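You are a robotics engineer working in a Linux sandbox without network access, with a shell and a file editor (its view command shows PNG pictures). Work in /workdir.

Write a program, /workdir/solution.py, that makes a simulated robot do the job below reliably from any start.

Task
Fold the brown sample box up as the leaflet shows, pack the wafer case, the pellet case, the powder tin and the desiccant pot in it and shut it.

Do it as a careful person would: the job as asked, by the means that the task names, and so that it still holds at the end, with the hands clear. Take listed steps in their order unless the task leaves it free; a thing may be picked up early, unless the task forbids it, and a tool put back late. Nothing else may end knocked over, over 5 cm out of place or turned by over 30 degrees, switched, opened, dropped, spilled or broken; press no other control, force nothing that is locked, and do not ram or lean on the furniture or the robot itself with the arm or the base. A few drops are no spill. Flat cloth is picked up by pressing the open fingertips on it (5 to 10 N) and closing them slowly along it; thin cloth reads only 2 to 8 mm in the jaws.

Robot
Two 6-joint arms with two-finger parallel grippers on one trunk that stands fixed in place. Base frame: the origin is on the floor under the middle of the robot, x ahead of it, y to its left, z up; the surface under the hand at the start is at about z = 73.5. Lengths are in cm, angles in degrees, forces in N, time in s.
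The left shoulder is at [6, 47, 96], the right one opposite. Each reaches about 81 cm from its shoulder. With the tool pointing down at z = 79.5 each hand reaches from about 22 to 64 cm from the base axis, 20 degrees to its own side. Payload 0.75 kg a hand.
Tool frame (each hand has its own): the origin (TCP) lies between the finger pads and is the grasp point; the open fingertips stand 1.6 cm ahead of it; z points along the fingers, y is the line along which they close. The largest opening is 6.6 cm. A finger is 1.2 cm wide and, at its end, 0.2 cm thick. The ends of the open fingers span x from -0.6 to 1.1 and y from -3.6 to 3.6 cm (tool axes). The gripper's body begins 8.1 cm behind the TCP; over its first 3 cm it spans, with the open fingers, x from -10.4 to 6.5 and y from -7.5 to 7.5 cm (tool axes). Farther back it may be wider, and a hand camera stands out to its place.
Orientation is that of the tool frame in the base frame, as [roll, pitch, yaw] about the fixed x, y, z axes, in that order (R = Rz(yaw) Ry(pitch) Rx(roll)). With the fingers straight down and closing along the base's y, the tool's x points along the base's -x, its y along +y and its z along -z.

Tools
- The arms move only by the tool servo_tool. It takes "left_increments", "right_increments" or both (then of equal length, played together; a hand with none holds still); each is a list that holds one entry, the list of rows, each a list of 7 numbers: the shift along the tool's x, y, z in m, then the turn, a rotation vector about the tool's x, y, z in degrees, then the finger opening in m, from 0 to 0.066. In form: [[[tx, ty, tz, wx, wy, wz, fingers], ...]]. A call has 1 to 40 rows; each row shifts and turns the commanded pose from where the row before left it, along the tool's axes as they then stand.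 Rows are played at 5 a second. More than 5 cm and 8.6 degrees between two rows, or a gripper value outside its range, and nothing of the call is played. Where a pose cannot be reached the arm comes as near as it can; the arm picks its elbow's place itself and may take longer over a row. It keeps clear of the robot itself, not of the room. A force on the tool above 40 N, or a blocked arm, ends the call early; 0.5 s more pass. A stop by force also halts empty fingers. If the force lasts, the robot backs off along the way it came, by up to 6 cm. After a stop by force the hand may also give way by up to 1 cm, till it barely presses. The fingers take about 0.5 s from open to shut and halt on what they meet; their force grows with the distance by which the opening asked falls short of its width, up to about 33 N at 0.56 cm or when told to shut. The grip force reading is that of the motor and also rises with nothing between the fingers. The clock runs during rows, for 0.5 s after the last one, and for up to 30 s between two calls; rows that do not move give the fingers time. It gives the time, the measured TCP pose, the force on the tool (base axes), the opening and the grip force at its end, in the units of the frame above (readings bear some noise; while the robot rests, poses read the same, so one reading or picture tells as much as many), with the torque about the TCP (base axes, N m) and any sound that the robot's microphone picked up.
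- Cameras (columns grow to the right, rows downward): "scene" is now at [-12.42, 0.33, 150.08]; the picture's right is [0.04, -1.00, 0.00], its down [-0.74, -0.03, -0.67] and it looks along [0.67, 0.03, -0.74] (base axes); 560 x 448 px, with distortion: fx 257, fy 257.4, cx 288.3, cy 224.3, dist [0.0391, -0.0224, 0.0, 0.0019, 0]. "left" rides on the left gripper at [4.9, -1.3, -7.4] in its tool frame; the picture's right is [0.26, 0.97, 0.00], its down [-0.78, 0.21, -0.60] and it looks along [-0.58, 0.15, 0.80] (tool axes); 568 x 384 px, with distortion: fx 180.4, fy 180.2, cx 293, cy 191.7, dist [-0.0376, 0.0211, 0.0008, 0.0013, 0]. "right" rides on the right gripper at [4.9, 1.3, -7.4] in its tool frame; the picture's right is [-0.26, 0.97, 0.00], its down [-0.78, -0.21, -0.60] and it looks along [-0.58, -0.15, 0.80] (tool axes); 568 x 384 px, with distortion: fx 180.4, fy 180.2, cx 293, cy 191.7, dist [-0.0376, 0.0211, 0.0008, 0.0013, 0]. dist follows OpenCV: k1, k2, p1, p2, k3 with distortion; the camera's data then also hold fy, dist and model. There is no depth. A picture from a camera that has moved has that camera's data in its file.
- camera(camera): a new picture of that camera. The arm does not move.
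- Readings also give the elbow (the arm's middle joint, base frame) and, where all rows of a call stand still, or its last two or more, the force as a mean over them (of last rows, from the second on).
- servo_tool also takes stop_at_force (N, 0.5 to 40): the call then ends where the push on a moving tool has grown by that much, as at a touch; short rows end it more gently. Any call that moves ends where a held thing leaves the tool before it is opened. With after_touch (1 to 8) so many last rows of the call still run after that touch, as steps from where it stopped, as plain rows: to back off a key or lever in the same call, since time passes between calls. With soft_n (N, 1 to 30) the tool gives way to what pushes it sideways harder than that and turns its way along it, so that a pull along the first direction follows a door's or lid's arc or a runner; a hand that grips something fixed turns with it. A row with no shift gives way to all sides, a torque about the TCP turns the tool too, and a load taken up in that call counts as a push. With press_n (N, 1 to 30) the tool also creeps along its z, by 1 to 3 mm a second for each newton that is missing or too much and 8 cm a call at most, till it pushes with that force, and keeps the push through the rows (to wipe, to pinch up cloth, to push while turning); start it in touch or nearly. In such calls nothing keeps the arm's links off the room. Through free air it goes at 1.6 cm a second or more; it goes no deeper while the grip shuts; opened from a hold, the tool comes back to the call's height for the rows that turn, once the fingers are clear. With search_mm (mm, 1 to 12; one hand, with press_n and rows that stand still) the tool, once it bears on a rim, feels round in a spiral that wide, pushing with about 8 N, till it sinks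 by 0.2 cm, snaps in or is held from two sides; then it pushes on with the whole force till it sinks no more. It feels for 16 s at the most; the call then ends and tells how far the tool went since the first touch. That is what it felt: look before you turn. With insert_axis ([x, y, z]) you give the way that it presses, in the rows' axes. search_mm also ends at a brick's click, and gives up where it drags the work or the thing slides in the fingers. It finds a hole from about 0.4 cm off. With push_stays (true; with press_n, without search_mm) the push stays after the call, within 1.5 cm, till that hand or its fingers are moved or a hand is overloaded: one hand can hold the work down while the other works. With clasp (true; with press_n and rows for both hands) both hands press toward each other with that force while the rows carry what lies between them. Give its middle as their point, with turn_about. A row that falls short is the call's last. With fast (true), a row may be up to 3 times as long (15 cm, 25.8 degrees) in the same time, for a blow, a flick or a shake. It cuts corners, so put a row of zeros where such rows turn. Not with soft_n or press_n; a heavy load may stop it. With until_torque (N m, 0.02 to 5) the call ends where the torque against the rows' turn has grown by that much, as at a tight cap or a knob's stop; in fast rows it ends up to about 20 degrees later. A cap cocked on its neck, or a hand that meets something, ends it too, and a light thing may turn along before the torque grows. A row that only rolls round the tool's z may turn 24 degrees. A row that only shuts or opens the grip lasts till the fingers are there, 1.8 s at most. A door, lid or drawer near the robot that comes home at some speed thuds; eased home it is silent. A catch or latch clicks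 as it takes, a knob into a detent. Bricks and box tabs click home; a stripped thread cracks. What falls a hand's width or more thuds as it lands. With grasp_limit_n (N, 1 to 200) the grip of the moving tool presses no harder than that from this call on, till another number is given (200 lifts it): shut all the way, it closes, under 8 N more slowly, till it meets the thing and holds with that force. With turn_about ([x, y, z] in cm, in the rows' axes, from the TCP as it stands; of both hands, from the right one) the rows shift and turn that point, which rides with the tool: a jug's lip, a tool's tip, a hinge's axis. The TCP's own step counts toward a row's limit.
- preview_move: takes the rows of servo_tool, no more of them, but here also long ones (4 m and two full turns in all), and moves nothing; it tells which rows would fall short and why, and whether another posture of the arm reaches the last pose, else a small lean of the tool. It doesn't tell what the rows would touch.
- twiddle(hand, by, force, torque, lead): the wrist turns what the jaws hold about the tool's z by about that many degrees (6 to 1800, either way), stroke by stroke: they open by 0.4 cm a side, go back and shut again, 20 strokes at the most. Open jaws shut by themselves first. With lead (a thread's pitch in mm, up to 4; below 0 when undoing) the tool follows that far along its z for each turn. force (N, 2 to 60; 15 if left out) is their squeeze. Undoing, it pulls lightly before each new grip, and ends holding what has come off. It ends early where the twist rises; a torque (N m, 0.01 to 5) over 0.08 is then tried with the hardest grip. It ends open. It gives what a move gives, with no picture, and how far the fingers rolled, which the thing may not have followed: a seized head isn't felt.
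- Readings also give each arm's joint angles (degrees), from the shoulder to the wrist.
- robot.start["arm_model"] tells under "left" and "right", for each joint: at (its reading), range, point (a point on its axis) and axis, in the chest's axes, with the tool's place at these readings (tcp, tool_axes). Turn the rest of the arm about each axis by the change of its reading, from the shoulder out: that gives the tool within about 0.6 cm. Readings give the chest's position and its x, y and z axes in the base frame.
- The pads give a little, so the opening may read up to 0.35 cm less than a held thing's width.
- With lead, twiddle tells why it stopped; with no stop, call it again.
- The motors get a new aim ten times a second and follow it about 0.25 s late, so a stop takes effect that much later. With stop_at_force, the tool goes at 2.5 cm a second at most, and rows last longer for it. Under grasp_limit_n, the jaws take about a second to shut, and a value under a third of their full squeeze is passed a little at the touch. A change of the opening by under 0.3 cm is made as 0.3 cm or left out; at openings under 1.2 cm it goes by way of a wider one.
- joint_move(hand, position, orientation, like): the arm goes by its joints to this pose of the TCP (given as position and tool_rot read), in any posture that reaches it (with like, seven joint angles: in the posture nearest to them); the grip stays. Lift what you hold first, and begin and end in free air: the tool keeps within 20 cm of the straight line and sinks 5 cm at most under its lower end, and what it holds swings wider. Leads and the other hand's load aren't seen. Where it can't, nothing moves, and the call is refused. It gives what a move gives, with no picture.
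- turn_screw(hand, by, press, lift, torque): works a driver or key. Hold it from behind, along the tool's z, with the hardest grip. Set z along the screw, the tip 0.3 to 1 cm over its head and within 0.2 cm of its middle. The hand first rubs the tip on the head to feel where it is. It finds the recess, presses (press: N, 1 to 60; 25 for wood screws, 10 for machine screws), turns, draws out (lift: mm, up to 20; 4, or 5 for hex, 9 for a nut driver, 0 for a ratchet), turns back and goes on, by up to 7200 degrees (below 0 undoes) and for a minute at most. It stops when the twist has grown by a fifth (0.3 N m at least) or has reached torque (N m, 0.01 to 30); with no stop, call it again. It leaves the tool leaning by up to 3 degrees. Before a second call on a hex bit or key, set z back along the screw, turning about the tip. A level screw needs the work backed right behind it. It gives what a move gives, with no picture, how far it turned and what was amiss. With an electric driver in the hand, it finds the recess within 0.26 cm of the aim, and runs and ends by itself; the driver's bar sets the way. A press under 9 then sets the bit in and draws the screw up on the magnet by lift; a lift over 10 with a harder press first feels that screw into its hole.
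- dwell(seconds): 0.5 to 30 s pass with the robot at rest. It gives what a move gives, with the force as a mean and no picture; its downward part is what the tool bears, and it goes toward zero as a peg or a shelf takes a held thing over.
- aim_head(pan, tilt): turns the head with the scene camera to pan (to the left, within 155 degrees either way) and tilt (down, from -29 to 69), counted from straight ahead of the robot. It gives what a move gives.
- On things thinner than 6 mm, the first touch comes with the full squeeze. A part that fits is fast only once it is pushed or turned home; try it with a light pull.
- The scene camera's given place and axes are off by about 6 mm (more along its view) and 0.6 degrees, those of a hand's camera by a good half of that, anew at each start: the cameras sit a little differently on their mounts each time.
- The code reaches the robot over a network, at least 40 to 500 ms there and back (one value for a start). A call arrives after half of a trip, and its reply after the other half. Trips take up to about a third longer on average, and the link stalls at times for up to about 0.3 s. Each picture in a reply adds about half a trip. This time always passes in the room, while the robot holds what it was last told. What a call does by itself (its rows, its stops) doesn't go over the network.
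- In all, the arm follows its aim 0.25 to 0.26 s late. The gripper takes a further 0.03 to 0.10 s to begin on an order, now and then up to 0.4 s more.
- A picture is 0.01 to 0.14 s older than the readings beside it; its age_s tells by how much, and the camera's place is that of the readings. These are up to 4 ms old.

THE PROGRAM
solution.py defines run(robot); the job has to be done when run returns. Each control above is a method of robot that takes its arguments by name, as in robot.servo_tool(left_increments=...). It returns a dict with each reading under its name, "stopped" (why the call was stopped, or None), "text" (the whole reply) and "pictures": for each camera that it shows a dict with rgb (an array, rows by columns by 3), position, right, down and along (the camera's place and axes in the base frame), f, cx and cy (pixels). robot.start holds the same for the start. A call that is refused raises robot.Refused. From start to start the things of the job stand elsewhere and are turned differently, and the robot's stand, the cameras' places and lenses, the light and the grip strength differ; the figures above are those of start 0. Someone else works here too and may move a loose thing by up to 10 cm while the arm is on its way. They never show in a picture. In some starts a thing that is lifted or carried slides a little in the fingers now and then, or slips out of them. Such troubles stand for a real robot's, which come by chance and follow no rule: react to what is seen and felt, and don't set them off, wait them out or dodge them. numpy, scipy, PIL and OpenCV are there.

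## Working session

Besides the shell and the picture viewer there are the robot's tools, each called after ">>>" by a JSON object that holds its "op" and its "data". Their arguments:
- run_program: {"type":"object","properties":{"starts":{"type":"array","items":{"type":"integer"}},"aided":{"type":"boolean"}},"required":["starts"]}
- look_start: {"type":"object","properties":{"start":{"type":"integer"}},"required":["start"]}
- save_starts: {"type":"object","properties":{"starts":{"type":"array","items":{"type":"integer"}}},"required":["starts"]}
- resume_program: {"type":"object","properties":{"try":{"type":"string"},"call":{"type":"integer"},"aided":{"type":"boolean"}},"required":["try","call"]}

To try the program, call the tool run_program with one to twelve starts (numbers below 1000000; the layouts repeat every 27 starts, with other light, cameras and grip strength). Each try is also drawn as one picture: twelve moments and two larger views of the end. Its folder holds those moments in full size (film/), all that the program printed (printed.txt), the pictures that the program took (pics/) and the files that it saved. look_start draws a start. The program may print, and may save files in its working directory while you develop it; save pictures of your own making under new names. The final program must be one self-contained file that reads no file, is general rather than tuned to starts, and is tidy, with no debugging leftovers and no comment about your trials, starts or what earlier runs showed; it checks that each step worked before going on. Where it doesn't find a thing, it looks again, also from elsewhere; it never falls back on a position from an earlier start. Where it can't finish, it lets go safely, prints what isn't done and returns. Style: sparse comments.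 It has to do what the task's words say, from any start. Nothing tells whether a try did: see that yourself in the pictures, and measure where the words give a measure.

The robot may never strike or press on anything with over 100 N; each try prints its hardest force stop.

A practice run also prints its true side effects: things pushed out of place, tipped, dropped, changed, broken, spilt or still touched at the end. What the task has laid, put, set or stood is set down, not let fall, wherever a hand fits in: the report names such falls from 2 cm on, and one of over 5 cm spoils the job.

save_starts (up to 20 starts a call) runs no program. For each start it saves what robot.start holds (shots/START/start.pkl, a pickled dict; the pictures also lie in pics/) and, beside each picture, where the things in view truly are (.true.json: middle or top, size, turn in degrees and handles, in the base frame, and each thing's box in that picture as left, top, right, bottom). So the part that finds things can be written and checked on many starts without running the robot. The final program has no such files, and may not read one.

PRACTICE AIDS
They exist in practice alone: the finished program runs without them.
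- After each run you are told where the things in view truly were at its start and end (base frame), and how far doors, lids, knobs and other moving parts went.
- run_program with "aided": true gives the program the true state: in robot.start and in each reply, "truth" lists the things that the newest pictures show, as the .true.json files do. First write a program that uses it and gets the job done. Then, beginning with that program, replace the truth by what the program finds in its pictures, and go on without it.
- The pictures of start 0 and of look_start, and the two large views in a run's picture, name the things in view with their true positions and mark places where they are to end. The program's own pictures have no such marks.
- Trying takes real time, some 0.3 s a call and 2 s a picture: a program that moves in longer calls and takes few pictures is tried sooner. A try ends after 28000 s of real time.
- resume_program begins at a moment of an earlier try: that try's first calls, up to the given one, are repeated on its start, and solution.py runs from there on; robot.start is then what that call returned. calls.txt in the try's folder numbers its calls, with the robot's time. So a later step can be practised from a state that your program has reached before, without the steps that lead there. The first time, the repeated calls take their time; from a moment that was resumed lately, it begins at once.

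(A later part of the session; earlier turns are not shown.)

View /workdir/runs/060_start199/film.png

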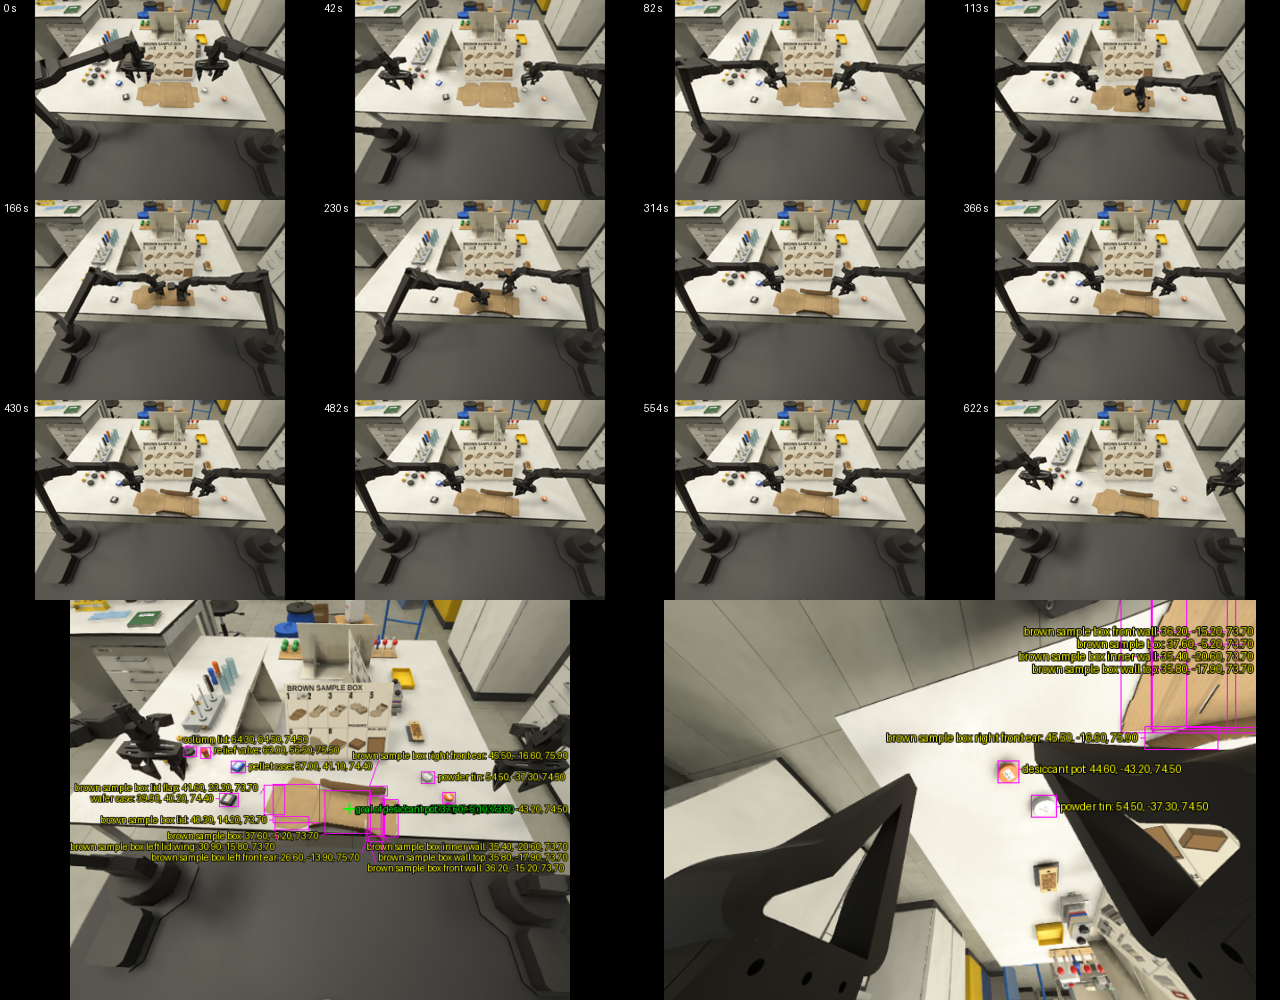

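```bash
cd /workdir && cat job.py
```

```text
# ---------------------------------------------------------------- at the table

# For the calibration: how far the camera swings outward, the hand tilts back and outward, and its height.
SURVEY = ((20, 0, 10, 16), (0, -5, 35, 8), (-15, 25, 5, 7), (45, -15, -5, 9),
          (90, 25, 10, 7), (100, -22, 28, 8), (80, 0, 0, 11), (30, 10, 25, 6))
NAMES = {-1: 'near ', 1: 'far '}


def anywhere(name, low=.1, high=110):
    return [{name: a} for a in np.arange(low, high, 9)]


class Bench:
    """The hands, the eyes and the box. The `fore` hand works at the box's front, the `aft` hand at its lid."""

    def __init__(self, robot):
        self.robot, self.body = robot, Body(robot)
        self.eyes, self.move = Eyes(self.body), self.body.move
        self.box, self.doubts = None, []

    def axes(self):
        return self.box.axes.T[:2]

    def across(self, arm, lean=0., tilt=0.):
        """Hand axes that close across the box and lean to the arm's own end of it."""
        U, V = self.axes()
        return hand(U, tilt, V if arm is self.aft else -V, lean)

    def along(self, arm, tilt):
        """Hand axes that close along the box and tilt to the arm's own end of it."""
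        U, V = self.axes()
        return hand(V if arm is self.aft else -V, tilt, -U, 0)

    def handy(self, v, span):
        """The u, within `span`, at which the arms reach the box best at v."""
        return np.clip(42 - self.box.at(0, v)[0], -span, span)

    def rise(self, arm, height):
        p = arm.aimed()[0]
        return [Way(rows=2)] * bool(arm.push.any()) + [Way([p[0], p[1], max(p[2], TABLE + height)], give=35)]

    def withdraw(self, arm):
        """Takes a hand up and to its own end of the box."""
        v = -12 if arm is self.fore else 30 if self.box.angle['front'] > 78 else 24
        spot = self.box.at(self.handy(v, 3) - 2, v, 12)
        return arm, self.rise(arm, 11) + [Way(spot, self.along(arm, 22), step=4.5, give=35)]

    def part(self):
        self.move(self.withdraw(self.fore), self.withdraw(self.aft), grasp_limit_n=200)
        self.body.settle()

    def aside(self):
        self.move(*[(arm, self.rise(arm, 14) + [Way([32, arm.shoulder[1], 96], DOWN, 6.6, step=4.5, give=30)])
                    for arm in self.body.arms], grasp_limit_n=200)
        self.body.settle()

    def let_go(self):
        """Eases off, opens the fingers and backs out along them."""
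        plans = []
        for arm in self.body.arms:
            p, R = arm.aimed()
            back = 7 * R[:, 2] * (p[2] < TABLE + 20)
            plans.append((arm, [Way(rows=2), Way(gap=arm.opening + 1.5, rows=2), Way(p - back, step=2, give=40)]))
        self.move(*plans)

    def scenes(self):
        """Pictures of the table with the hands aside: straight on, then with the head turned to either side."""
        self.aside()
        yield self.eyes.take(self.eyes.head)[0]
        pan, tilt = self.robot.start['head pan, tilt']
        for swing in 20, -20:
            self.body.call('aim_head', pan=pan + swing, tilt=tilt)
            view = self.eyes.take(self.eyes.head)[0]
            self.body.call('aim_head', pan=pan, tilt=tilt)
            yield view

    def find_box(self):
        for scene in self.scenes():
            if self.box and self.eyes.follow(self.box, [scene], self.doubts, .8):
                return scene
            found = self.eyes.search(scene, self.box, self.doubts[0] if self.doubts else [])
            if self.eyes.follow(found, [scene], self.doubts):
                self.box = found
                self.fore, self.aft = (self.body.right, self.body.left)[::found.lid]
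                return scene
        raise Failed('the box is not to be seen')

    def look(self, expected=()):
        self.box.angle.update(expected)
        if not self.eyes.follow(self.box, self.eyes.take(*self.eyes.holders), self.doubts):
            raise Failed('the box is not where it was')
        return self.box.angle

    def survey(self, swing, back, out, height):
        plans = []
        for arm, v in (self.fore, -9), (self.aft, 21):
            R = turn([arm.sign * out, -back, 0]) @ rz(arm.sign * swing) @ DOWN
            sight = R @ [-.25, 0, 1]
            best = self.box.at(self.handy(v, 6), v) + sight / sight[2] * height
            for p in np.linspace(best, [40, -28 * arm.sign, best[2]], 11):
                if arm.reach(p, R, give=0) is not None:
                    break
            plans.append((arm, [Way(p, R, 6.6, step=4.5)]))
        self.move(*plans)
        return self.eyes.take(*self.body.arms)

    def calibrate(self):
        """Learns where the hands and cameras truly are, from many views of the flat blank."""
        self.box = None
        self.find_box()
        before = self.box.corners()
        views = [view for pose in SURVEY for view in self.survey(*pose)]
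        views.append(self.find_box())
        if np.abs(self.box.corners() - before).max() > .4:
            return False
        share = self.eyes.fit(self.box, views, (4, 3, 2, 1.2, .7, .4, .25, .25), learn=True)
        for arm in self.body.arms:
            self.eyes.sight_fingers(arm, [view for view in views if view.holder is arm])
        self.edge = bare_table(views[-1])[2]
        return share > .8

    def place(self, work):
        """Where the box lies best within both arms' reach for a piece of work."""
        x, y, yaw = {'near side': (np.clip(self.edge + 15.5, 43, 48), -3, 0),
                     'far side': (39.2, -6.2, -5),
                     'walls': (41.5, -6.2, -5),
                     'far wing': (41.5, -12.5, 8),
                     'near wing': (np.clip(self.edge + 14.3, 44, 47.3), -16.5, 0),
                     'packing': (42, -4, 0)}[work]
        return Box(x, y * self.box.lid, yaw * self.box.lid, self.box.lid)

    def prop(self, arm, u, v, tilt, force=18):
        """Bears down on the card with shut fingers."""
        at = self.box.at
        return arm, self.rise(arm, 9) + [Way(at(u, v, 9), self.along(arm, tilt), 0, give=30), Way(rows=2),
                                         Way(at(u, v, 1.5), give=30), Way(at(u, v, CARD + .1), step=.5),
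                                         Way(push=-force * UP, rows=4)]

    def shift(self, work, within=1.):
        """Slides the box to its place under two fingertips. An arm that pushes outward jams if it bears hard."""
        goal = self.place(work)
        for _ in range(3):
            if max(np.linalg.norm(goal.at(0, v) - self.box.at(0, v)) for v in (-8, 22)) < within:
                return
            holds = [(arm, self.handy(v, 4), v) for arm, v in ((self.fore, -1 if self.box.angle['front'] else -10.5),
                                                               (self.aft, 20))]
            self.move(*[self.prop(arm, u, v, 17, 7) for arm, u, v in holds])
            boxes = [Box(*pose, goal.lid) for pose in np.linspace(self.box.pose, goal.pose, 6)]
            plans = []
            for arm, u, v in holds:
                path = [box.at(u, v, arm.tip()[2] - TABLE) for box in boxes]
                pull = (path[-1] - path[0]) / max(np.linalg.norm(path[-1] - path[0]), 1)
                push = (7 - 3 * pull @ unit(path[0] - arm.shoulder)) * (.6 * pull - UP)
                plans.append((arm, [Way(p, self.along(arm, 17), push=push, rows=2, give=30) for p in path] +
                              [Way(push=push, rows=2)]))
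            self.move(*plans)
            self.box.pose = goal.pose.copy()
            self.part()
            self.look()


# ---------------------------------------------------------------- folding

FRONT = [dict(front=f, top=t, inner=i) for f, t, i in (
    (.1, .1, .1), (.1, 4, 8), (20, 4, 7), (35, 5, 7), (37, 33, 6), (45, 45, 25), (50, 45, 60), (90, 88, 92))]
LID = [dict(back=b, lid=a) for b, a in (
    (.1, .1), (10, 3), (17, 2), (26, 2), (42, 4), (46, 25), (46, 46), (65, 55), (80, 65), (88, 80), (90, 90))]


def rest(angle):
    """The angle that a crease springs back to."""
    return .555 * angle - 4.2


class Folding(Bench):
    def pinch_up(self, arm, squeeze, hinge, out, side, length, angle):
        """One finger stands beside a flat flap's crease, the other takes it by its edge, and the hand tips over."""
        hinge, out, side = self.box.at(*hinge), self.box.axes @ [*out, 0], self.box.axes @ [*side, 0]
        gap, press = min(6.6, length + 2.2), -21 * UP
        R, beside = hand(out, 5.5, side, 0), hinge + (length + .45) * out
        outer, inner = finger(R, out, gap), finger(R, -out, gap)
        self.move((arm, self.rise(arm, 7) + [Way(beside + 7 * UP, R, gap, point=outer),
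                                             Way(beside + 1.6 * UP, point=outer),
                                             Way(beside + .8 * UP, step=.4, point=outer)]), grasp_limit_n=200)
        arm.trim()
        self.move((arm, [Way(beside, step=.3, point=outer), Way(push=press, rows=4, point=outer)]))

        # The outer fingertip has to skim the table, to meet an edge that is so thin.
        table, tilt = arm.tip(outer), -.5
        foot = table - gap * out + CARD * UP
        for _ in range(4):
            self.move((arm, [Way(foot, hand(out, tilt, side, 0), push=press, rows=3, point=inner)]))
            foot, excess = arm.tip(inner), arm.tip(outer)[2] - table[2] - .07
            if abs(excess) < .05:
                break
            tilt += atan2(excess, gap)
        self.move((arm, [Way(gap=length - .5, push=press), Way(push=press, rows=5)]), grasp_limit_n=squeeze)
        inner = finger(R, -out, arm.opening)
        foot, last = arm.tip(inner), -atan2(length * sin(angle), arm.opening - length + length * cos(angle))
        for tilt, rows in zip(np.linspace(tilt, last, 7)[1:], (4, 3, 3, 3, 3, 3)):
            self.move((arm, [Way(foot, hand(out, tilt, side, 0), push=press - 4 * out, rows=rows, point=inner)]))
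            if arm.grip < 2:
                break
        held, foot = arm.grip > 2, arm.tip(inner)
        self.move((arm, [Way(push=press / 4, rows=2, point=inner), Way(gap=length + 1.6, point=inner),
                         Way(foot + UP + .4 * out, point=inner), Way(foot + 3 * UP + 1.5 * out, rows=2, point=inner)]))
        return held

    def start_flap(self, arm, started, *where):
        """Creases a flat flap, so that its edge stays off the table; `started` is how it then stands."""
        for squeeze in 9, 7, 11:
            if sum(self.box.angle[name] for name in started) > 7:
                break
            held = self.pinch_up(arm, squeeze, *where)
            self.part()
            self.look(started if held else ())
        return sum(self.box.angle[name] for name in started) > 7

    def go_under(self, arm, edge, out, R, gap, low=0.):
        """Brings the outer fingertip near a raised edge, and gives the ways that take it underneath."""
        outer, spot = finger(R, out, gap), edge - (.7 * (edge[2] - TABLE) - low) * UP
        beside = spot + 1.2 * out
        self.move((arm, [Way(beside + 6 * UP, R, gap, point=outer), Way(beside + 1.5 * UP, point=outer),
                         Way(beside + .7 * UP, step=.4, point=outer)]))
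        arm.trim()
        return [Way(beside, step=.35, point=outer), Way(spot - .7 * out, push=-1.5 * out, step=.5, point=outer)]

    def sweep(self, arm, name, hinge, out, side, length, top, more, early, late):
        """Bends a started flap over to `top` degrees, with `more` force at the last; the hand's tilt and lean go
        from `early` to `late`."""
        hinge, out, side = self.box.at(*hinge), self.box.axes @ [*out, 0], self.box.axes @ [*side, 0]
        R, S = (hand(out, tilt, side, lean) for tilt, lean in (early, late))
        start, low = min(self.box.angle[name], 40), .45 * sin(early[1])
        gap = 4 * (start < 40)
        outer = finger(R, out, gap)

        def arc(a, force, R=None, step=.6, r=length - 1.15):
            normal = cos(a) * UP - sin(a) * out
            return Way(hinge + (.12 + low * abs(cos(a))) * UP + r * (cos(a) * out + sin(a) * UP) - .12 * normal, R,
                       push=force * normal, step=step, point=outer)
        ways = self.go_under(arm, hinge + length * (cos(start) * out + sin(start) * UP), out, R, gap, low)
        self.move((arm, ways + [arc(22, 3, step=.5, r=length - .9), arc(38, 4), arc(60, 4, S)]))
        self.move((arm, [arc(a, 5) for a in np.linspace(60, top - 24, 6)[1:]] +
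                   [arc(top, 5 + more, step=.4), arc(top, 5 + more)]), firm=True)
        back = [arc(a, force, step=1.5) for a, force in zip(np.linspace(top, rest(top) - 25, 5)[1:], (2, 1, 0, 0))]
        self.move((arm, back + [Way(back[-1].p + 5 * UP, point=outer)]))

    def fold_flap(self, arm, name, prop, pinch_at, hinge, out, side, length, top, more, early, late):
        """Starts a flap if it lies flat, then bends it far enough over to stand by itself; gives its angle."""
        if not self.start_flap(arm, {name: 14}, pinch_at, out, side, length, 37):
            return 0
        A = self.box.axes
        over = self.box.at(*np.add(hinge, np.multiply(out, length - 1)), 7)
        self.move((arm, [Way(over, hand(A @ [*out, 0], early[0], A @ [*side, 0], early[1]))]))
        self.move(self.prop(self.aft if arm is self.fore else self.fore, *prop))
        self.sweep(arm, name, hinge, out, side, length, top, more, early, late)
        self.move(self.withdraw(arm))
        self.part()
        return self.look({name: rest(top - 8)})[name]

    def fold_side(self, s):
        name = NAMES[s] + 'side'
        self.doubts = [anywhere(name)] + [anywhere(NAMES[s] + ear, -36.1, 10) for ear in ('front ear', 'back ear')]
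        self.shift(name)
        tilts = ((22, 28), (10, 25)) if s > 0 else ((26, 5), (5, 15))
        return self.fold_flap(self.fore, name, (-2 * s, 5, 35), (8.1 * s, -5.5), (8.1 * s, -4.5), (s, 0), (0, -1),
                              4.85, 156, 13, *tilts) > 68

    def fold_wing(self, s):
        name = NAMES[s] + 'wing'
        self.doubts = [anywhere(name)]
        self.shift(name)
        tilts = ((22, 28), (10, 28)) if s > 0 else ((26, 10), (8, 20))
        return self.fold_flap(self.aft, name, (-2.5 * s, 16.5, 22, 22), (7.75 * s, 23), (7.75 * s, 23), (s, 0), (0, 1),
                              3.95, 178, 7, *tilts) > 88 - 2 * self.tries

    def fold_lid_flap(self):
        """Leaves the flap short of square, so that its spring holds the lid shut."""
        self.doubts = [anywhere('flap')]
        self.shift('near wing', 2)
        return self.fold_flap(self.aft, 'flap', (0, 15, 22, 22), (-3, 26.7), (-3, 26.7), (0, 1), (-1, 0),
                              3.98, 110, 0, (30, 0), (28, 0)) > 46

    def fold_ear(self, arm, s, top):
        end, name = (1, NAMES[s] + 'back ear') if arm is self.aft else (-1, NAMES[s] + 'front ear')
        side = {NAMES[s] + 'side': max(self.box.angle[NAMES[s] + 'side'], 80)}
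        start = 50 if self.box.angle[name] > 70 else -60

        def spot(a):
            return self.box.on(name, [s * 11.1, end * 11.4, -.5], **side, **{name: a})
< truncated lines 293-533 >
...and lowers the lid till the flap's end is behind the front wall."""
        arm, V, pinch = self.fore, self.axes()[1], self.astride
        for more in 0, 1, 2:
            self.move((arm, [pinch(62, 60, 12.2, (0, 1.5), gap, -3 - 5 * more) for gap in (6.6, 6.6, 4.3, 4.3)]),
                      grasp_limit_n=200)
            bent = pinch(63, 110 + 8 * more, 11.8, (2, 2), step=.25)
            self.move((arm, [pinch(62, 60, 12.2, (0, 1.5)), pinch(62, 85, 12, (1.5, 2), step=.3), bent]),
                      (self.aft, [Way(push=-V, rows=3), Way(self.box.at(1.5, 8.1, 3.6), push=-2 * V, rows=5)]))
            bent.p = bent.p + V * np.clip((bent.p - arm.tip(bent.point)) @ V, 0, .9)
            self.move((arm, [bent, pinch(70, 114 + 8 * more, 11.7, (2, 3), step=.5),
                             pinch(80, 110 + 8 * more, 11.6, (2, 3), step=.5)]))
            if arm.grip < 5 and np.linalg.norm(arm.tip() - arm.aimed()[0]) < 1.1:
                return self.move((arm, [pinch(82, 90, 11.6, (1, 3), 4.2, 18), pinch(84, 90, 11.6, (0, 4), 4.2, 0)]))
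        raise Failed('the flap does not go in')

    def shut_lid(self):
        self.doubts, press = [LID], self.astride
        if self.box.angle['back'] + self.box.angle['lid'] < 155:
            self.swing_lid()
            self.tuck_flap()
        else:
            self.move((self.fore, [press(84, 90, 11.6, (0, 0), 3.4, 0, 4, 3)]))
        self.move((self.fore, [press(85, 90, 11.6, (0, 4), 3.4, 0), press(91, 90, 11.6, (0, 8), 3.4, 0, step=.4),
                               press(91, 90, 11.6, (0, 8), 3.4, 0)]))
        self.move((self.fore, [Way(rows=2), Way(self.box.at(0, -10, 13))]),
                  (self.aft, [Way(rows=2), Way(self.box.at(0, 16, 11))]))
        self.part()
        angle = self.look({**LID[-1], 'flap': 85})
        return angle['back'] + angle['lid'] > 175 - self.tries


# ---------------------------------------------------------------- packing

GRIP = TIP - [0, 0, .7]
SLOTS = ((-2.8, 3.7), (3.2, 3.7), (-2.8, -2.3), (3.2, -2.3))


class Packing(Bench):
    def __init__(self, robot):
        super().__init__(robot)
        self.spots, self.yaws, self.packed = {}, {}, {}
        self.mistaken = {name: [] for name in THINGS}

    def sight(self, view, name, centre, half, least, scale=.1):
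        """Looks for a thing in a picture, and notes where it is."""
        others = [spot for other, spot in self.spots.items() if other != name]
        score, spot, yaw = find_thing(view, self.box, name, centre, half, others + self.mistaken[name], scale)
        if score > least:
            self.spots[name], self.yaws[name] = spot, yaw
        return score > least

    def sweeps(self):
        """Pictures of the table from the hands, and the point that each one is aimed at."""
        for arm in self.body.arms:
            for x, y in (36, 55), (50, 45), (52, 24), (36, 26), (45, 8):
                spot = np.array([x, -arm.sign * y, TABLE + 16])
                self.move((arm, [Way(spot, rz(atan2(*(spot - arm.shoulder)[1::-1])) @ DOWN, 6.6, step=4.5, give=30)]))
                yield self.eyes.take(arm)[0], spot + [5, 0, 0]
            self.aside()

    def take_stock(self, scene):
        """Finds the things that are still to pack."""
        self.table = bare_table(scene)
        missing = [name for name in THINGS if name not in self.packed]
        boxed = {name: self.spots[name] for name in missing if name in self.spots and self.inside(name)}
        for name in missing:
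            self.spots.pop(name, None)
        for view in itertools.chain([scene], itertools.islice(self.scenes(), 1, None)):
            missing = [name for name in missing if not self.sight(view, name, (51, 2), (24, 62), .42, .2)]
            if not missing:
                return
        for view, centre in self.sweeps():
            missing = [name for name in missing if not self.sight(view, name, centre, (18, 14), .48)]
            if not missing:
                return self.aside()
        for name in missing:
            if name not in boxed:
                self.mistaken[name] = []
                raise Failed('the %s is not to be seen' % name)
            self.spots[name] = boxed[name]

    def grip(self, name, arm, direct):
        """The handiest hand axes to take a thing with; if it goes `direct` into the box, upright and by its width."""
        spot, (length, width) = self.spots[name], THINGS[name][:2]
        home = atan2(*(arm.shoulder - spot)[1::-1])
        step = 30 if not width else 180 if direct and length != width else 90
        walls = [p for p in self.box.rim() if p[2] > TABLE + 1]
        grips = []
        for lean in (10, 14, 18) if direct else range(5, 41, 5):
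            for swing in wrap(np.arange(0, 360, step) + (self.yaws[name] - home if width else 0)):
                side, across = rz(home + swing).T[:2]
                R = hand(across, 0, side, lean)
                if abs(swing) < 95 and arm.reach(self.hold(spot, R) - .3 * (UP + side), R, GRIP, 0) is not None:
                    tips = spot + np.outer([-4, 4], across)
                    room = min([np.linalg.norm((tips - p)[:, :2], axis=1).min() - 3 * (n in THINGS)
                                for n, p in [*self.spots.items(), *enumerate(walls)] if n != name], default=9)
                    grips.append((abs(swing) / 60 + abs(lean - self.lean(arm)) / 10 + 3 * max(1.5 - room, 0), R))
        return min(grips, key=lambda g: g[0])[1] if grips else None

    @staticmethod
    def hold(spot, R):
        """Where the grip goes for a thing that stands on the table."""
        return np.array([spot[0], spot[1], TABLE + 1.15 + .45 * np.hypot(*R[:2, 2])])

    def lean(self, arm):
        return 18 if arm is self.aft else 10

    def plan(self, name, packing):
        """The arm and hand axes to take a thing with, and whether it can go into the box like that."""
        arms = self.body.arms[::1 if sum(p[1] > self.spots[name][1] for p in self.spots.values()) < 2 else -1]
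        for arm, direct in itertools.product(arms, (packing, False)):
            R = self.grip(name, arm, direct)
            if R is not None:
                return arm, R, direct
        raise Failed('the %s is out of reach' % name)

    def approach(self, name, packing):
        """Hovers over a thing till the hand's own picture has it where it was thought to be."""
        last = None
        for _ in range(4):
            arm, R, direct = self.plan(name, packing)
            if last not in (None, arm):
                self.aside()
            spot, yaw, last = self.spots[name], self.yaws[name], arm
            self.move((arm, self.rise(arm, 10) + [Way(self.hold(spot, R) + 9 * UP, R, 6.6, step=4.5, point=GRIP),
                                                  Way(self.hold(spot, R) + 6.5 * UP, point=GRIP)]))
            view = self.eyes.take(arm)[0]
            if not (self.sight(view, name, spot, (12, 12), .45) or self.sight(view, name, spot, (3, 3), .33)):
                self.mistaken[name] = self.mistaken[name][-1:] + [spot]
                raise Failed('the %s is not where it was' % name)
            plan, moved = self.plan(name, packing), np.linalg.norm(self.spots[name] - spot)
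            if plan[0] is arm and moved < 1.5 and np.linalg.norm(rotvec(plan[1] @ R.T)) < 25:
                break
        self.mistaken[name] = []
        return plan

    def holds(self, arm, name):
        return any(size and abs(arm.opening + .15 - size) < .55 for size in THINGS[name][:2])

    def carry(self, name, arm, R, goal, S, height):
        """Takes a thing up and sets it down at `goal`, turned to the hand axes S; it goes low where it can."""
        def way(p=None, R=None, **options):
            return Way(p, R, point=GRIP, give=6, **options)

        def set_down(p):
            self.move((arm, [way(p + UP, step=1.5), way(p, push=-3 * UP, step=.4), way(push=-3 * UP)]))
            held = self.holds(arm, name)
            self.move((arm, [way(gap=arm.opening + .8, rows=2), Way(p + 7 * UP, step=1.5, point=GRIP)]))
            return held
        start = self.hold(self.spots[name], R)
        self.move((arm, [way(start + 3 * UP, R, step=2), way(start, step=1), way(),
                         way(gap=(THINGS[name][1] or THINGS[name][0]) - 1.5, rows=4), way(rows=2)]), grasp_limit_n=12)
        if not self.holds(arm, name):
            raise Failed('the fingers missed the %s' % name)
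        path = np.linspace(start, goal, 25)
        walls = np.array([p for p in self.box.rim() if p[2] > TABLE + 1] + [[0, 0, 0]])
        near = np.linalg.norm((path[:, None] - walls)[..., :2], axis=2).min(1) < 9
        climb = max(near.argmax() - 2, 0) if near.any() else 24
        swing = atan2(*(goal - arm.shoulder)[1::-1]) - atan2(*(start - arm.shoulder)[1::-1])
        half = rz(swing * climb / 24) @ turn(rotvec(rz(-swing) @ S @ R.T) * climb / 24) @ R
        try:
            self.move((arm, [way(start + 3.2 * UP, step=2), way(path[climb] + 3.2 * UP, half),
                             way(path[climb] + height * UP), way(goal + height * UP, S)]), laden=True)
            if not self.holds(arm, name) or not set_down(goal):
                raise Failed('the %s slipped' % name)
        except Failed:
            if arm.grip > 3 and self.holds(arm, name):
                here = arm.aimed(GRIP)[0]
                self.move((arm, [Way([*here[:2], start[2] + height], point=GRIP),
                                 Way(start + height * UP, R, point=GRIP)]))
                set_down(start)
            raise
        finally:
            self.spots[name][:2] = arm.tip(GRIP)[:2]

    def clearance(self, spots):
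        """How far spots lie outside all that the box and the fingers are yet to pass over."""
        boxes = [self.box]
        if not self.box.angle['front']:
            boxes += map(self.place, ('near side', 'far side', 'walls'))
        corners = np.vstack([box.corners() for box in boxes] + [self.place('packing').corners()] +
                            [self.place('walls').at(3.5, -22)] * (not self.locked()))
        hull = ConvexHull(corners[:, :2]).equations
        return (np.asarray(spots)[..., :2] @ hull[:, :2].T + hull[:, 2]).max(-1)

    def park(self, name, arm, R):
        """Moves a thing to a bare spot that is out of the way and within easy reach."""
        spots, room, _ = self.table
        spot, reach = self.spots[name], np.linalg.norm((spots - arm.shoulder)[:, :2], axis=1)
        others = [np.linalg.norm((spots - p)[:, :2], axis=1) for other, p in self.spots.items() if other != name]
        lack = np.maximum([7 - self.clearance(spots), 6 - room, 10 - np.min(others, 0), reach - 50, 35 - reach,
                           35 - spots[:, 0]], 0).sum(0)
        goal = spots[(30 * lack + np.linalg.norm((spots - spot)[:, :2], axis=1)).argmin()]
        S = rz(wrap(atan2(*(arm.shoulder - goal)[1::-1]) - atan2(R[1, 0], R[0, 0]))) @ R
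        self.carry(name, arm, R, self.hold(goal, R), S, 7.5 if self.box.angle['near side'] else 3.2)

    def make_room(self):
        """Clears the things out of the box's way."""
        for _ in range(8):
            self.take_stock(self.find_box())
            crowding = [name for name in THINGS if name not in self.packed and not self.inside(name)
                        and self.clearance(self.spots[name]) < 4.5]
            if not crowding:
                return True
            name = max(crowding, key=lambda name: self.clearance(self.spots[name]))
            arm, R, _ = self.approach(name, False)
            self.park(name, arm, R)

    def inside(self, name):
        u, v, _ = (self.spots[name] - self.box.at(0, 0)) @ self.box.axes
        return self.locked() and abs(u) < 6.5 and abs(v) < 6

    def pack(self, name):
        self.doubts = []
        free = set(SLOTS) - set(self.packed.values())
        if not self.inside(name):
            arm, R, direct = self.approach(name, True)
            if not direct:
                self.park(name, arm, R)
                return False
            wide = (THINGS[name][1] or THINGS[name][0]) > 4
            slot = min(free, key=lambda s: 2 * ((s[1] > 0) != (arm is self.aft)) + ((s[0] < 0) != wide))
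            self.move(self.withdraw(self.aft if arm is self.fore else self.fore))
            goal = self.hold(self.box.at(*slot), R) + CARD * UP
            self.carry(name, arm, R, goal, self.across(arm, self.lean(arm)), 6.5)
        self.move(*[(arm, self.rise(arm, 10) + [Way(self.box.at(-2, v, 10), self.along(arm, 22), 6.6)])
                    for arm, v in ((self.fore, -10), (self.aft, 12))])
        self.look()
        if self.inside(name):
            self.packed[name] = min(free, key=lambda s: np.linalg.norm(self.box.at(*s) - self.spots[name]))
        return name in self.packed


# ---------------------------------------------------------------- the job

class Job(Folding, Packing):
    def regroup(self, step):
        """Gets clear after a mishap, and sees afresh how things stand."""
        self.let_go()
        if step not in (self.calibrate, self.make_room):
            self.make_room()
            self.part()
            self.look()

    def until(self, step, *arguments):
        """Repeats a step till its own check is met."""
        upset = False
        for self.tries in range(7):
            try:
                if upset:
                    self.regroup(step)
                upset = False
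                if step(*arguments):
                    return True
            except Failed as trouble:
                upset = True
                print('Trying again:', trouble)
        return False

    def ready(self):
        self.part()
        return bool(self.look())

    def run(self):
        steps = [('find the blank', self.calibrate), ('make room', self.make_room), ('get ready', self.ready),
                 ('fold the near side up', self.fold_side, -1), ('fold the far side up', self.fold_side, 1),
                 ('fold the back ears in', self.fold_ears, 'back'), ('fold the front ears in', self.fold_ears, 'front'),
                 ('lock the front wall', self.lock_front),
                 ('fold the far wing up', self.fold_wing, 1), ('fold the near wing up', self.fold_wing, -1),
                 ('fold the flap up', self.fold_lid_flap), ('square the back ears', self.tuck_ears),
                 *[('pack the ' + name, self.pack, name)
                   for name in ('wafer case', 'pellet case', 'powder tin', 'desiccant pot')],
                 ('raise the back wall', self.raise_back), ('shut the lid', self.shut_lid)]
        while steps and self.until(*steps[0][1:]):
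            steps.pop(0)
        try:
            if steps:
                self.let_go()
            self.aside()
        except Failed as trouble:
            steps.append(('take the hands away (%s)' % trouble,))
        print('Not done: ' + '; '.join(step[0] for step in steps) if steps else 'The box is folded, packed and shut.')


def run(robot):
    Job(robot).run()
```

```bash
cd /workdir && cat mk2.py; cat dev2.py; ls runs/060_start199 runs/060_start199/pics | head -150; 
```

```text
"""mk2.py [RUN STAGE] ; env STOP=stage ; 'clean' builds without dev"""
import sys,pickle,base64,glob,py_compile,os,zlib
src=''.join(open('/workdir/'+f).read() for f in('core.py','geo.py','eye.py','job.py')); res=None
def key(s): return tuple(int(x) if x.lstrip('-').isdigit() else x for x in s.split(',')) if s else None
res=[]
for R_,S_ in zip(sys.argv[1::2],sys.argv[2::2]):
    run=glob.glob('/workdir/runs/'+R_+'*')[0]
    with open(run+'/stages.pkl','rb') as f:
        while True:
            st=pickle.load(f)
            if st['stage']==key(S_): break
    res.append(base64.b64encode(zlib.compress(pickle.dumps(st)))); print('resume',run,'call',st['n'])
if sys.argv[1:]!=['clean']: src+=open('/workdir/dev2.py').read()+'\nRESUME=%r\nSTOP=%r\n'%(res,key(os.environ.get('STOP')))
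if os.environ.get('X'): src+=open('/workdir/'+os.environ['X']).read()
open('/workdir/solution.py','w').write(src); py_compile.compile('/workdir/solution.py',doraise=True)


# ---- dev helpers
import pickle,os,base64,time,traceback
np.set_printoptions(precision=2, suppress=True, linewidth=200)
STD = ('time','left_','right_','chest','head pan','left joints','right joints')
TRUTH={}; STATE=dict(n=0,t=0,local=False,J=None)
def say(*a):
    with open('log.txt','a') as f: print(*a,file=f)
def short(n): return n.replace('near ','n').replace('far ','f').replace('front ear','FE').replace('back ear','BE').replace('side','S').replace('wing','W')
def true_angles():
    lid=STATE['J'].box.lid; out={}
    for n in CREASES:
        w=n.split(); k=' '.join(w[1:]) if len(w)>1 else n
        r='brown sample box '+((('left ','right ')[(w[0]=='far')==(lid>0)]) if len(w)>1 else '')+{'front':'front wall','top':'wall top','inner':'inner wall','back':'back wall','flap':'lid flap','wing':'lid wing'}.get(k,k)
        if r in TRUTH: out[n]=TRUTH[r]['now']
    return out
def grab(o):
    for t in o.get('truth') or []: TRUTH[t['name']]=dict(t,t=STATE['n'])
_call=Body.call
def call(self,control,**k):
    STATE['n']+=1; o=_call(self,control,**k); grab(o); STATE['t']=o['time']
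    ex=' | '.join(l for l in o['text'].split('\n') if l.strip() and not l.startswith(STD+('stops so far',)))[:170]
    if ex and control!='joint_move': say('#',STATE['n'],o['time'],ex)
    if o.get('stopped') or STATE.get('was'): say('#',STATE['n'],'forces',STATE.get('F'),'->',[a.force.round(0) for a in self.arms])
    STATE['was']=o.get('stopped'); STATE['F']=[a.force.round(0) for a in self.arms]
    for a in self.arms:
        if a.name+'_increments' in k:
            p,R=a.aimed(); b=STATE['J'].box
            say(' .',STATE['n'],'%.1f'%o['time'],a.name[0],'aim',(p-b.at(0,0))@b.axes if b else p,'err',(a.tip()-p)@(b.axes if b else np.eye(3)),'push',a.push.round(0),'F',a.force.round(0),'gap',a.opening,a.grip,'z',*['%.2f'%(a.tip(TIP+[0,y*a.opening/2,0])[2]-TABLE) for y in(-1,1)])
    if STATE['J'].box and TRUTH:
        A=true_angles(); L=STATE.get('A',{}); ch=['%s=%.0f'%(short(n),a) for n,a in A.items() if abs(a-L.get(n,0))>1.5]
        if ch: say(' :',STATE['n'],*ch); STATE['A']={**L,**{n:a for n,a in A.items() if abs(a-L.get(n,0))>1.5}}
    return o
Body.call=call
def _take(self,*holders):
    out=[]
    for h in holders:
        STATE['n']+=1; o=self.robot.camera(camera=h.name); out.append(View(o['pictures'][h.name],h)); grab(o); b=STATE['J'].box
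        if not STATE['local']:
            with open('views.pkl','ab') as f: pickle.dump(dict(name=h.name,n=STATE['n'],q=h.q,error=h.error,truth=list(TRUTH.values()),gap=getattr(h,'opening',0),box=b and (b.pose,b.lid,dict(b.angle)),doubts=STATE['J'].doubts),f)
    return out
Eyes.take=_take
_fit=Eyes.fit
def fit(self,*a,**k): STATE['share']=s=_fit(self,*a,**k); return s
Eyes.fit=fit
_follow=Eyes.follow
def follow(self,box,views,*a,**k):
    ok=_follow(self,box,views,*a,**k); t=TRUTH.get('brown sample box'); J=STATE['J']
    if t and J.box:
        A=true_angles(); d=box.pose-[*t['centre'][:2],t['yaw']]; d[2]=(d[2]+90)%180-90
        say('LOOK',STATE['n'],len(views),'%.2f'%STATE['share'],box.pose.round(1),'d',d.round(1),*['%s=%.0f/%.0f'%(short(n),box.angle[n],A[n]) for n in A if abs(box.angle[n]-A[n])>4 or any(n in s[0] for s in J.doubts)])
    else: say('LOOK',STATE['n'],len(views),'%.2f'%STATE['share'],box.pose.round(1),*['%s=%.0f'%(short(n),box.angle[n]) for n in CREASES if any(n in s[0] for s in J.doubts)])
    return ok
Eyes.follow=follow
_find=find_thing
def find_thing(view,box,name,*a,**k):
    s,p,yaw=r=_find(view,box,name,*a,**k); t=TRUTH.get(name)
    say('FIND' if view.q is not None else ' find',STATE['n'],name[:3],'%.2f'%s,p if p is None else p[:2].round(1),*(['d',(p-t['centre']).round(1)] if t and p is not None else []))
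    return r
def logged(name):
    f=getattr(Job,name)
    def g(self,*a,**k):
        say('STEP',name,*[x for x in a if isinstance(x,(str,int))],'call',STATE['n'],'t',STATE['t'])
        try: r=f(self,*a,**k)
        except Failed as e: say('FAIL',name,str(e)[:110]); raise
        if r is False: say('FAIL',name,'check')
        return r
    g.__name__=name; setattr(Job,name,g)
for n in'calibrate pinch_up make_room fold_side fold_ears lock_front fold_wing fold_lid_flap tuck_ears pack park raise_back shut_lid regroup'.split(): logged(n)
_until=Job.until
def until(self,step,*a):
    k=(step.__name__,*a)
    if STATE.get('skip') and k!=STATE['skip']: return True
    STATE['skip']=None
    if STOP and k==STOP: raise SystemExit
    if not STATE['local']:
        with open('stages.pkl','ab') as f: pickle.dump(dict(stage=k,n=STATE['n'],arms=[vars(x) for x in self.body.arms],clicks=self.body.clicks,head=self.eyes.head.error,box=self.box and vars(self.box),
            job={x:v for x,v in vars(self).items() if x in('doubts','edge','spots','yaws','packed','mistaken')},table=getattr(self,'table',None) and self.table[1].astype(np.float16),truth=TRUTH,tilt=self.robot.start.get('head pan, tilt')),f)
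    return _until(self,step,*a)
Job.until=until
def run(robot):
    STATE['local']=robot.local is True; J=STATE['J']=Job(robot); grab(robot.start)
    if STATE['local']:
        def cheated(name,state):
            f=getattr(Job,name)
            def g(self,*a):
                if name!='roll_front': f(self,*a)
                else: self.move((self.fore,[Way(self.box.at(3.5,-7.33,12),self.along(self.fore,0),3)]))
                for k,v in state.items(): robot.cheat(k,v)
                robot.plastic()
            setattr(Job,name,g)
        def sf(self,arm,started,*where):
            self.pinch_up(arm,9,*where); self.part()
            for k,v in started.items(): robot.cheat(k,v)
            robot.plastic(); self.look(started); return True
        Job.start_flap=sf
        cheated('roll_front',{'near side':90,'far side':90,'near front ear':90,'far front ear':90,'front':90,'top':90,'inner':90})
    if RESUME:
        import zlib; st=min((pickle.loads(zlib.decompress(base64.b64decode(r))) for r in RESUME),key=lambda s:sum(np.abs(a.q-v['q']).sum() for a,v in zip(J.body.arms,s['arms']))); STATE.update(skip=st['stage'],n=st['n']); TRUTH.update(st['truth'])
        for a,v in zip(J.body.arms,st['arms']): vars(a).update(v)
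        J.body.clicks=st['clicks']; J.eyes.head.error=st['head']; vars(J).update(st['job']); b=st['box']; J.box=Box(*b['pose'],b['lid'],b['angle']); J.fore,J.aft=(J.body.right,J.body.left)[::J.box.lid]
        x,y=np.meshgrid(np.arange(-27,27.1,.5)+45,np.arange(-72,72.1,.5),indexing='ij'); J.table=(np.stack([x,y,0*x+TABLE],-1).reshape(-1,3),st['table'],J.edge)
    try: J.run()
    except SystemExit: pass
    except Exception: say('CRASH',traceback.format_exc()[-900:]); print('CRASH')
    if J.box and TRUTH: say('END',STATE['t'],*['%s=%.0f'%(short(n),a) for n,a in true_angles().items()],*['%s%s'%(n[:3],((np.array(TRUTH[n]['centre'])-J.box.at(0,0))@J.box.axes).round(1)) for n in THINGS if n in TRUTH])
runs/060_start199:
calls.txt
film
film.png
pics
printed.txt
solution.py

runs/060_start199/pics:
000_left.json
000_left.png
000_right.json
000_right.png
000_scene.json
000_scene.png
004_scene.json
004_scene.png
006_left.json
006_left.png
007_right.json
007_right.png
010_left.json
010_left.png
011_right.json
011_right.png
013_left.json
013_left.png
014_right.json
014_right.png
017_left.json
017_left.png
018_right.json
018_right.png
020_left.json
020_left.png
021_right.json
021_right.png
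024_left.json
024_left.png
025_right.json
025_right.png
027_left.json
027_left.png
028_right.json
028_right.png
031_left.json
031_left.png
032_right.json
032_right.png
034_scene.json
034_scene.png
036_scene.json
036_scene.png
039_right.json
039_right.png
047_scene.json
047_scene.png
050_left.json
050_left.png
058_scene.json
058_scene.png
061_left.json
061_left.png
062_right.json
062_right.png
063_scene.json
063_scene.png
068_left.json
068_left.png
069_right.json
069_right.png
070_scene.json
070_scene.png
084_left.json
084_left.png
085_right.json
085_right.png
086_scene.json
086_scene.png
104_left.json
104_left.png
105_right.json
105_right.png
106_scene.json
106_scene.png
118_left.json
118_left.png
119_right.json
119_right.png
120_scene.json
120_scene.png
125_left.json
125_left.png
126_right.json
126_right.png
127_scene.json
127_scene.png
143_left.json
143_left.png
144_right.json
144_right.png
145_scene.json
145_scene.png
156_left.json
156_left.png
157_right.json
157_right.png
158_scene.json
158_scene.png
168_left.json
168_left.png
169_right.json
169_right.png
170_scene.json
170_scene.png
180_left.json
180_left.png
181_right.json
181_right.png
182_scene.json
182_scene.png
193_left.json
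193_left.png
194_right.json
194_right.png
195_scene.json
195_scene.png
205_left.json
205_left.png
206_right.json
206_right.png
207_scene.json
207_scene.png
211_left.json
211_left.png
212_right.json
212_right.png
213_scene.json
213_scene.png
223_left.json
223_left.png
224_right.json
224_right.png
225_scene.json
225_scene.png
236_left.json
236_left.png
237_right.json
237_right.png
238_scene.json
```

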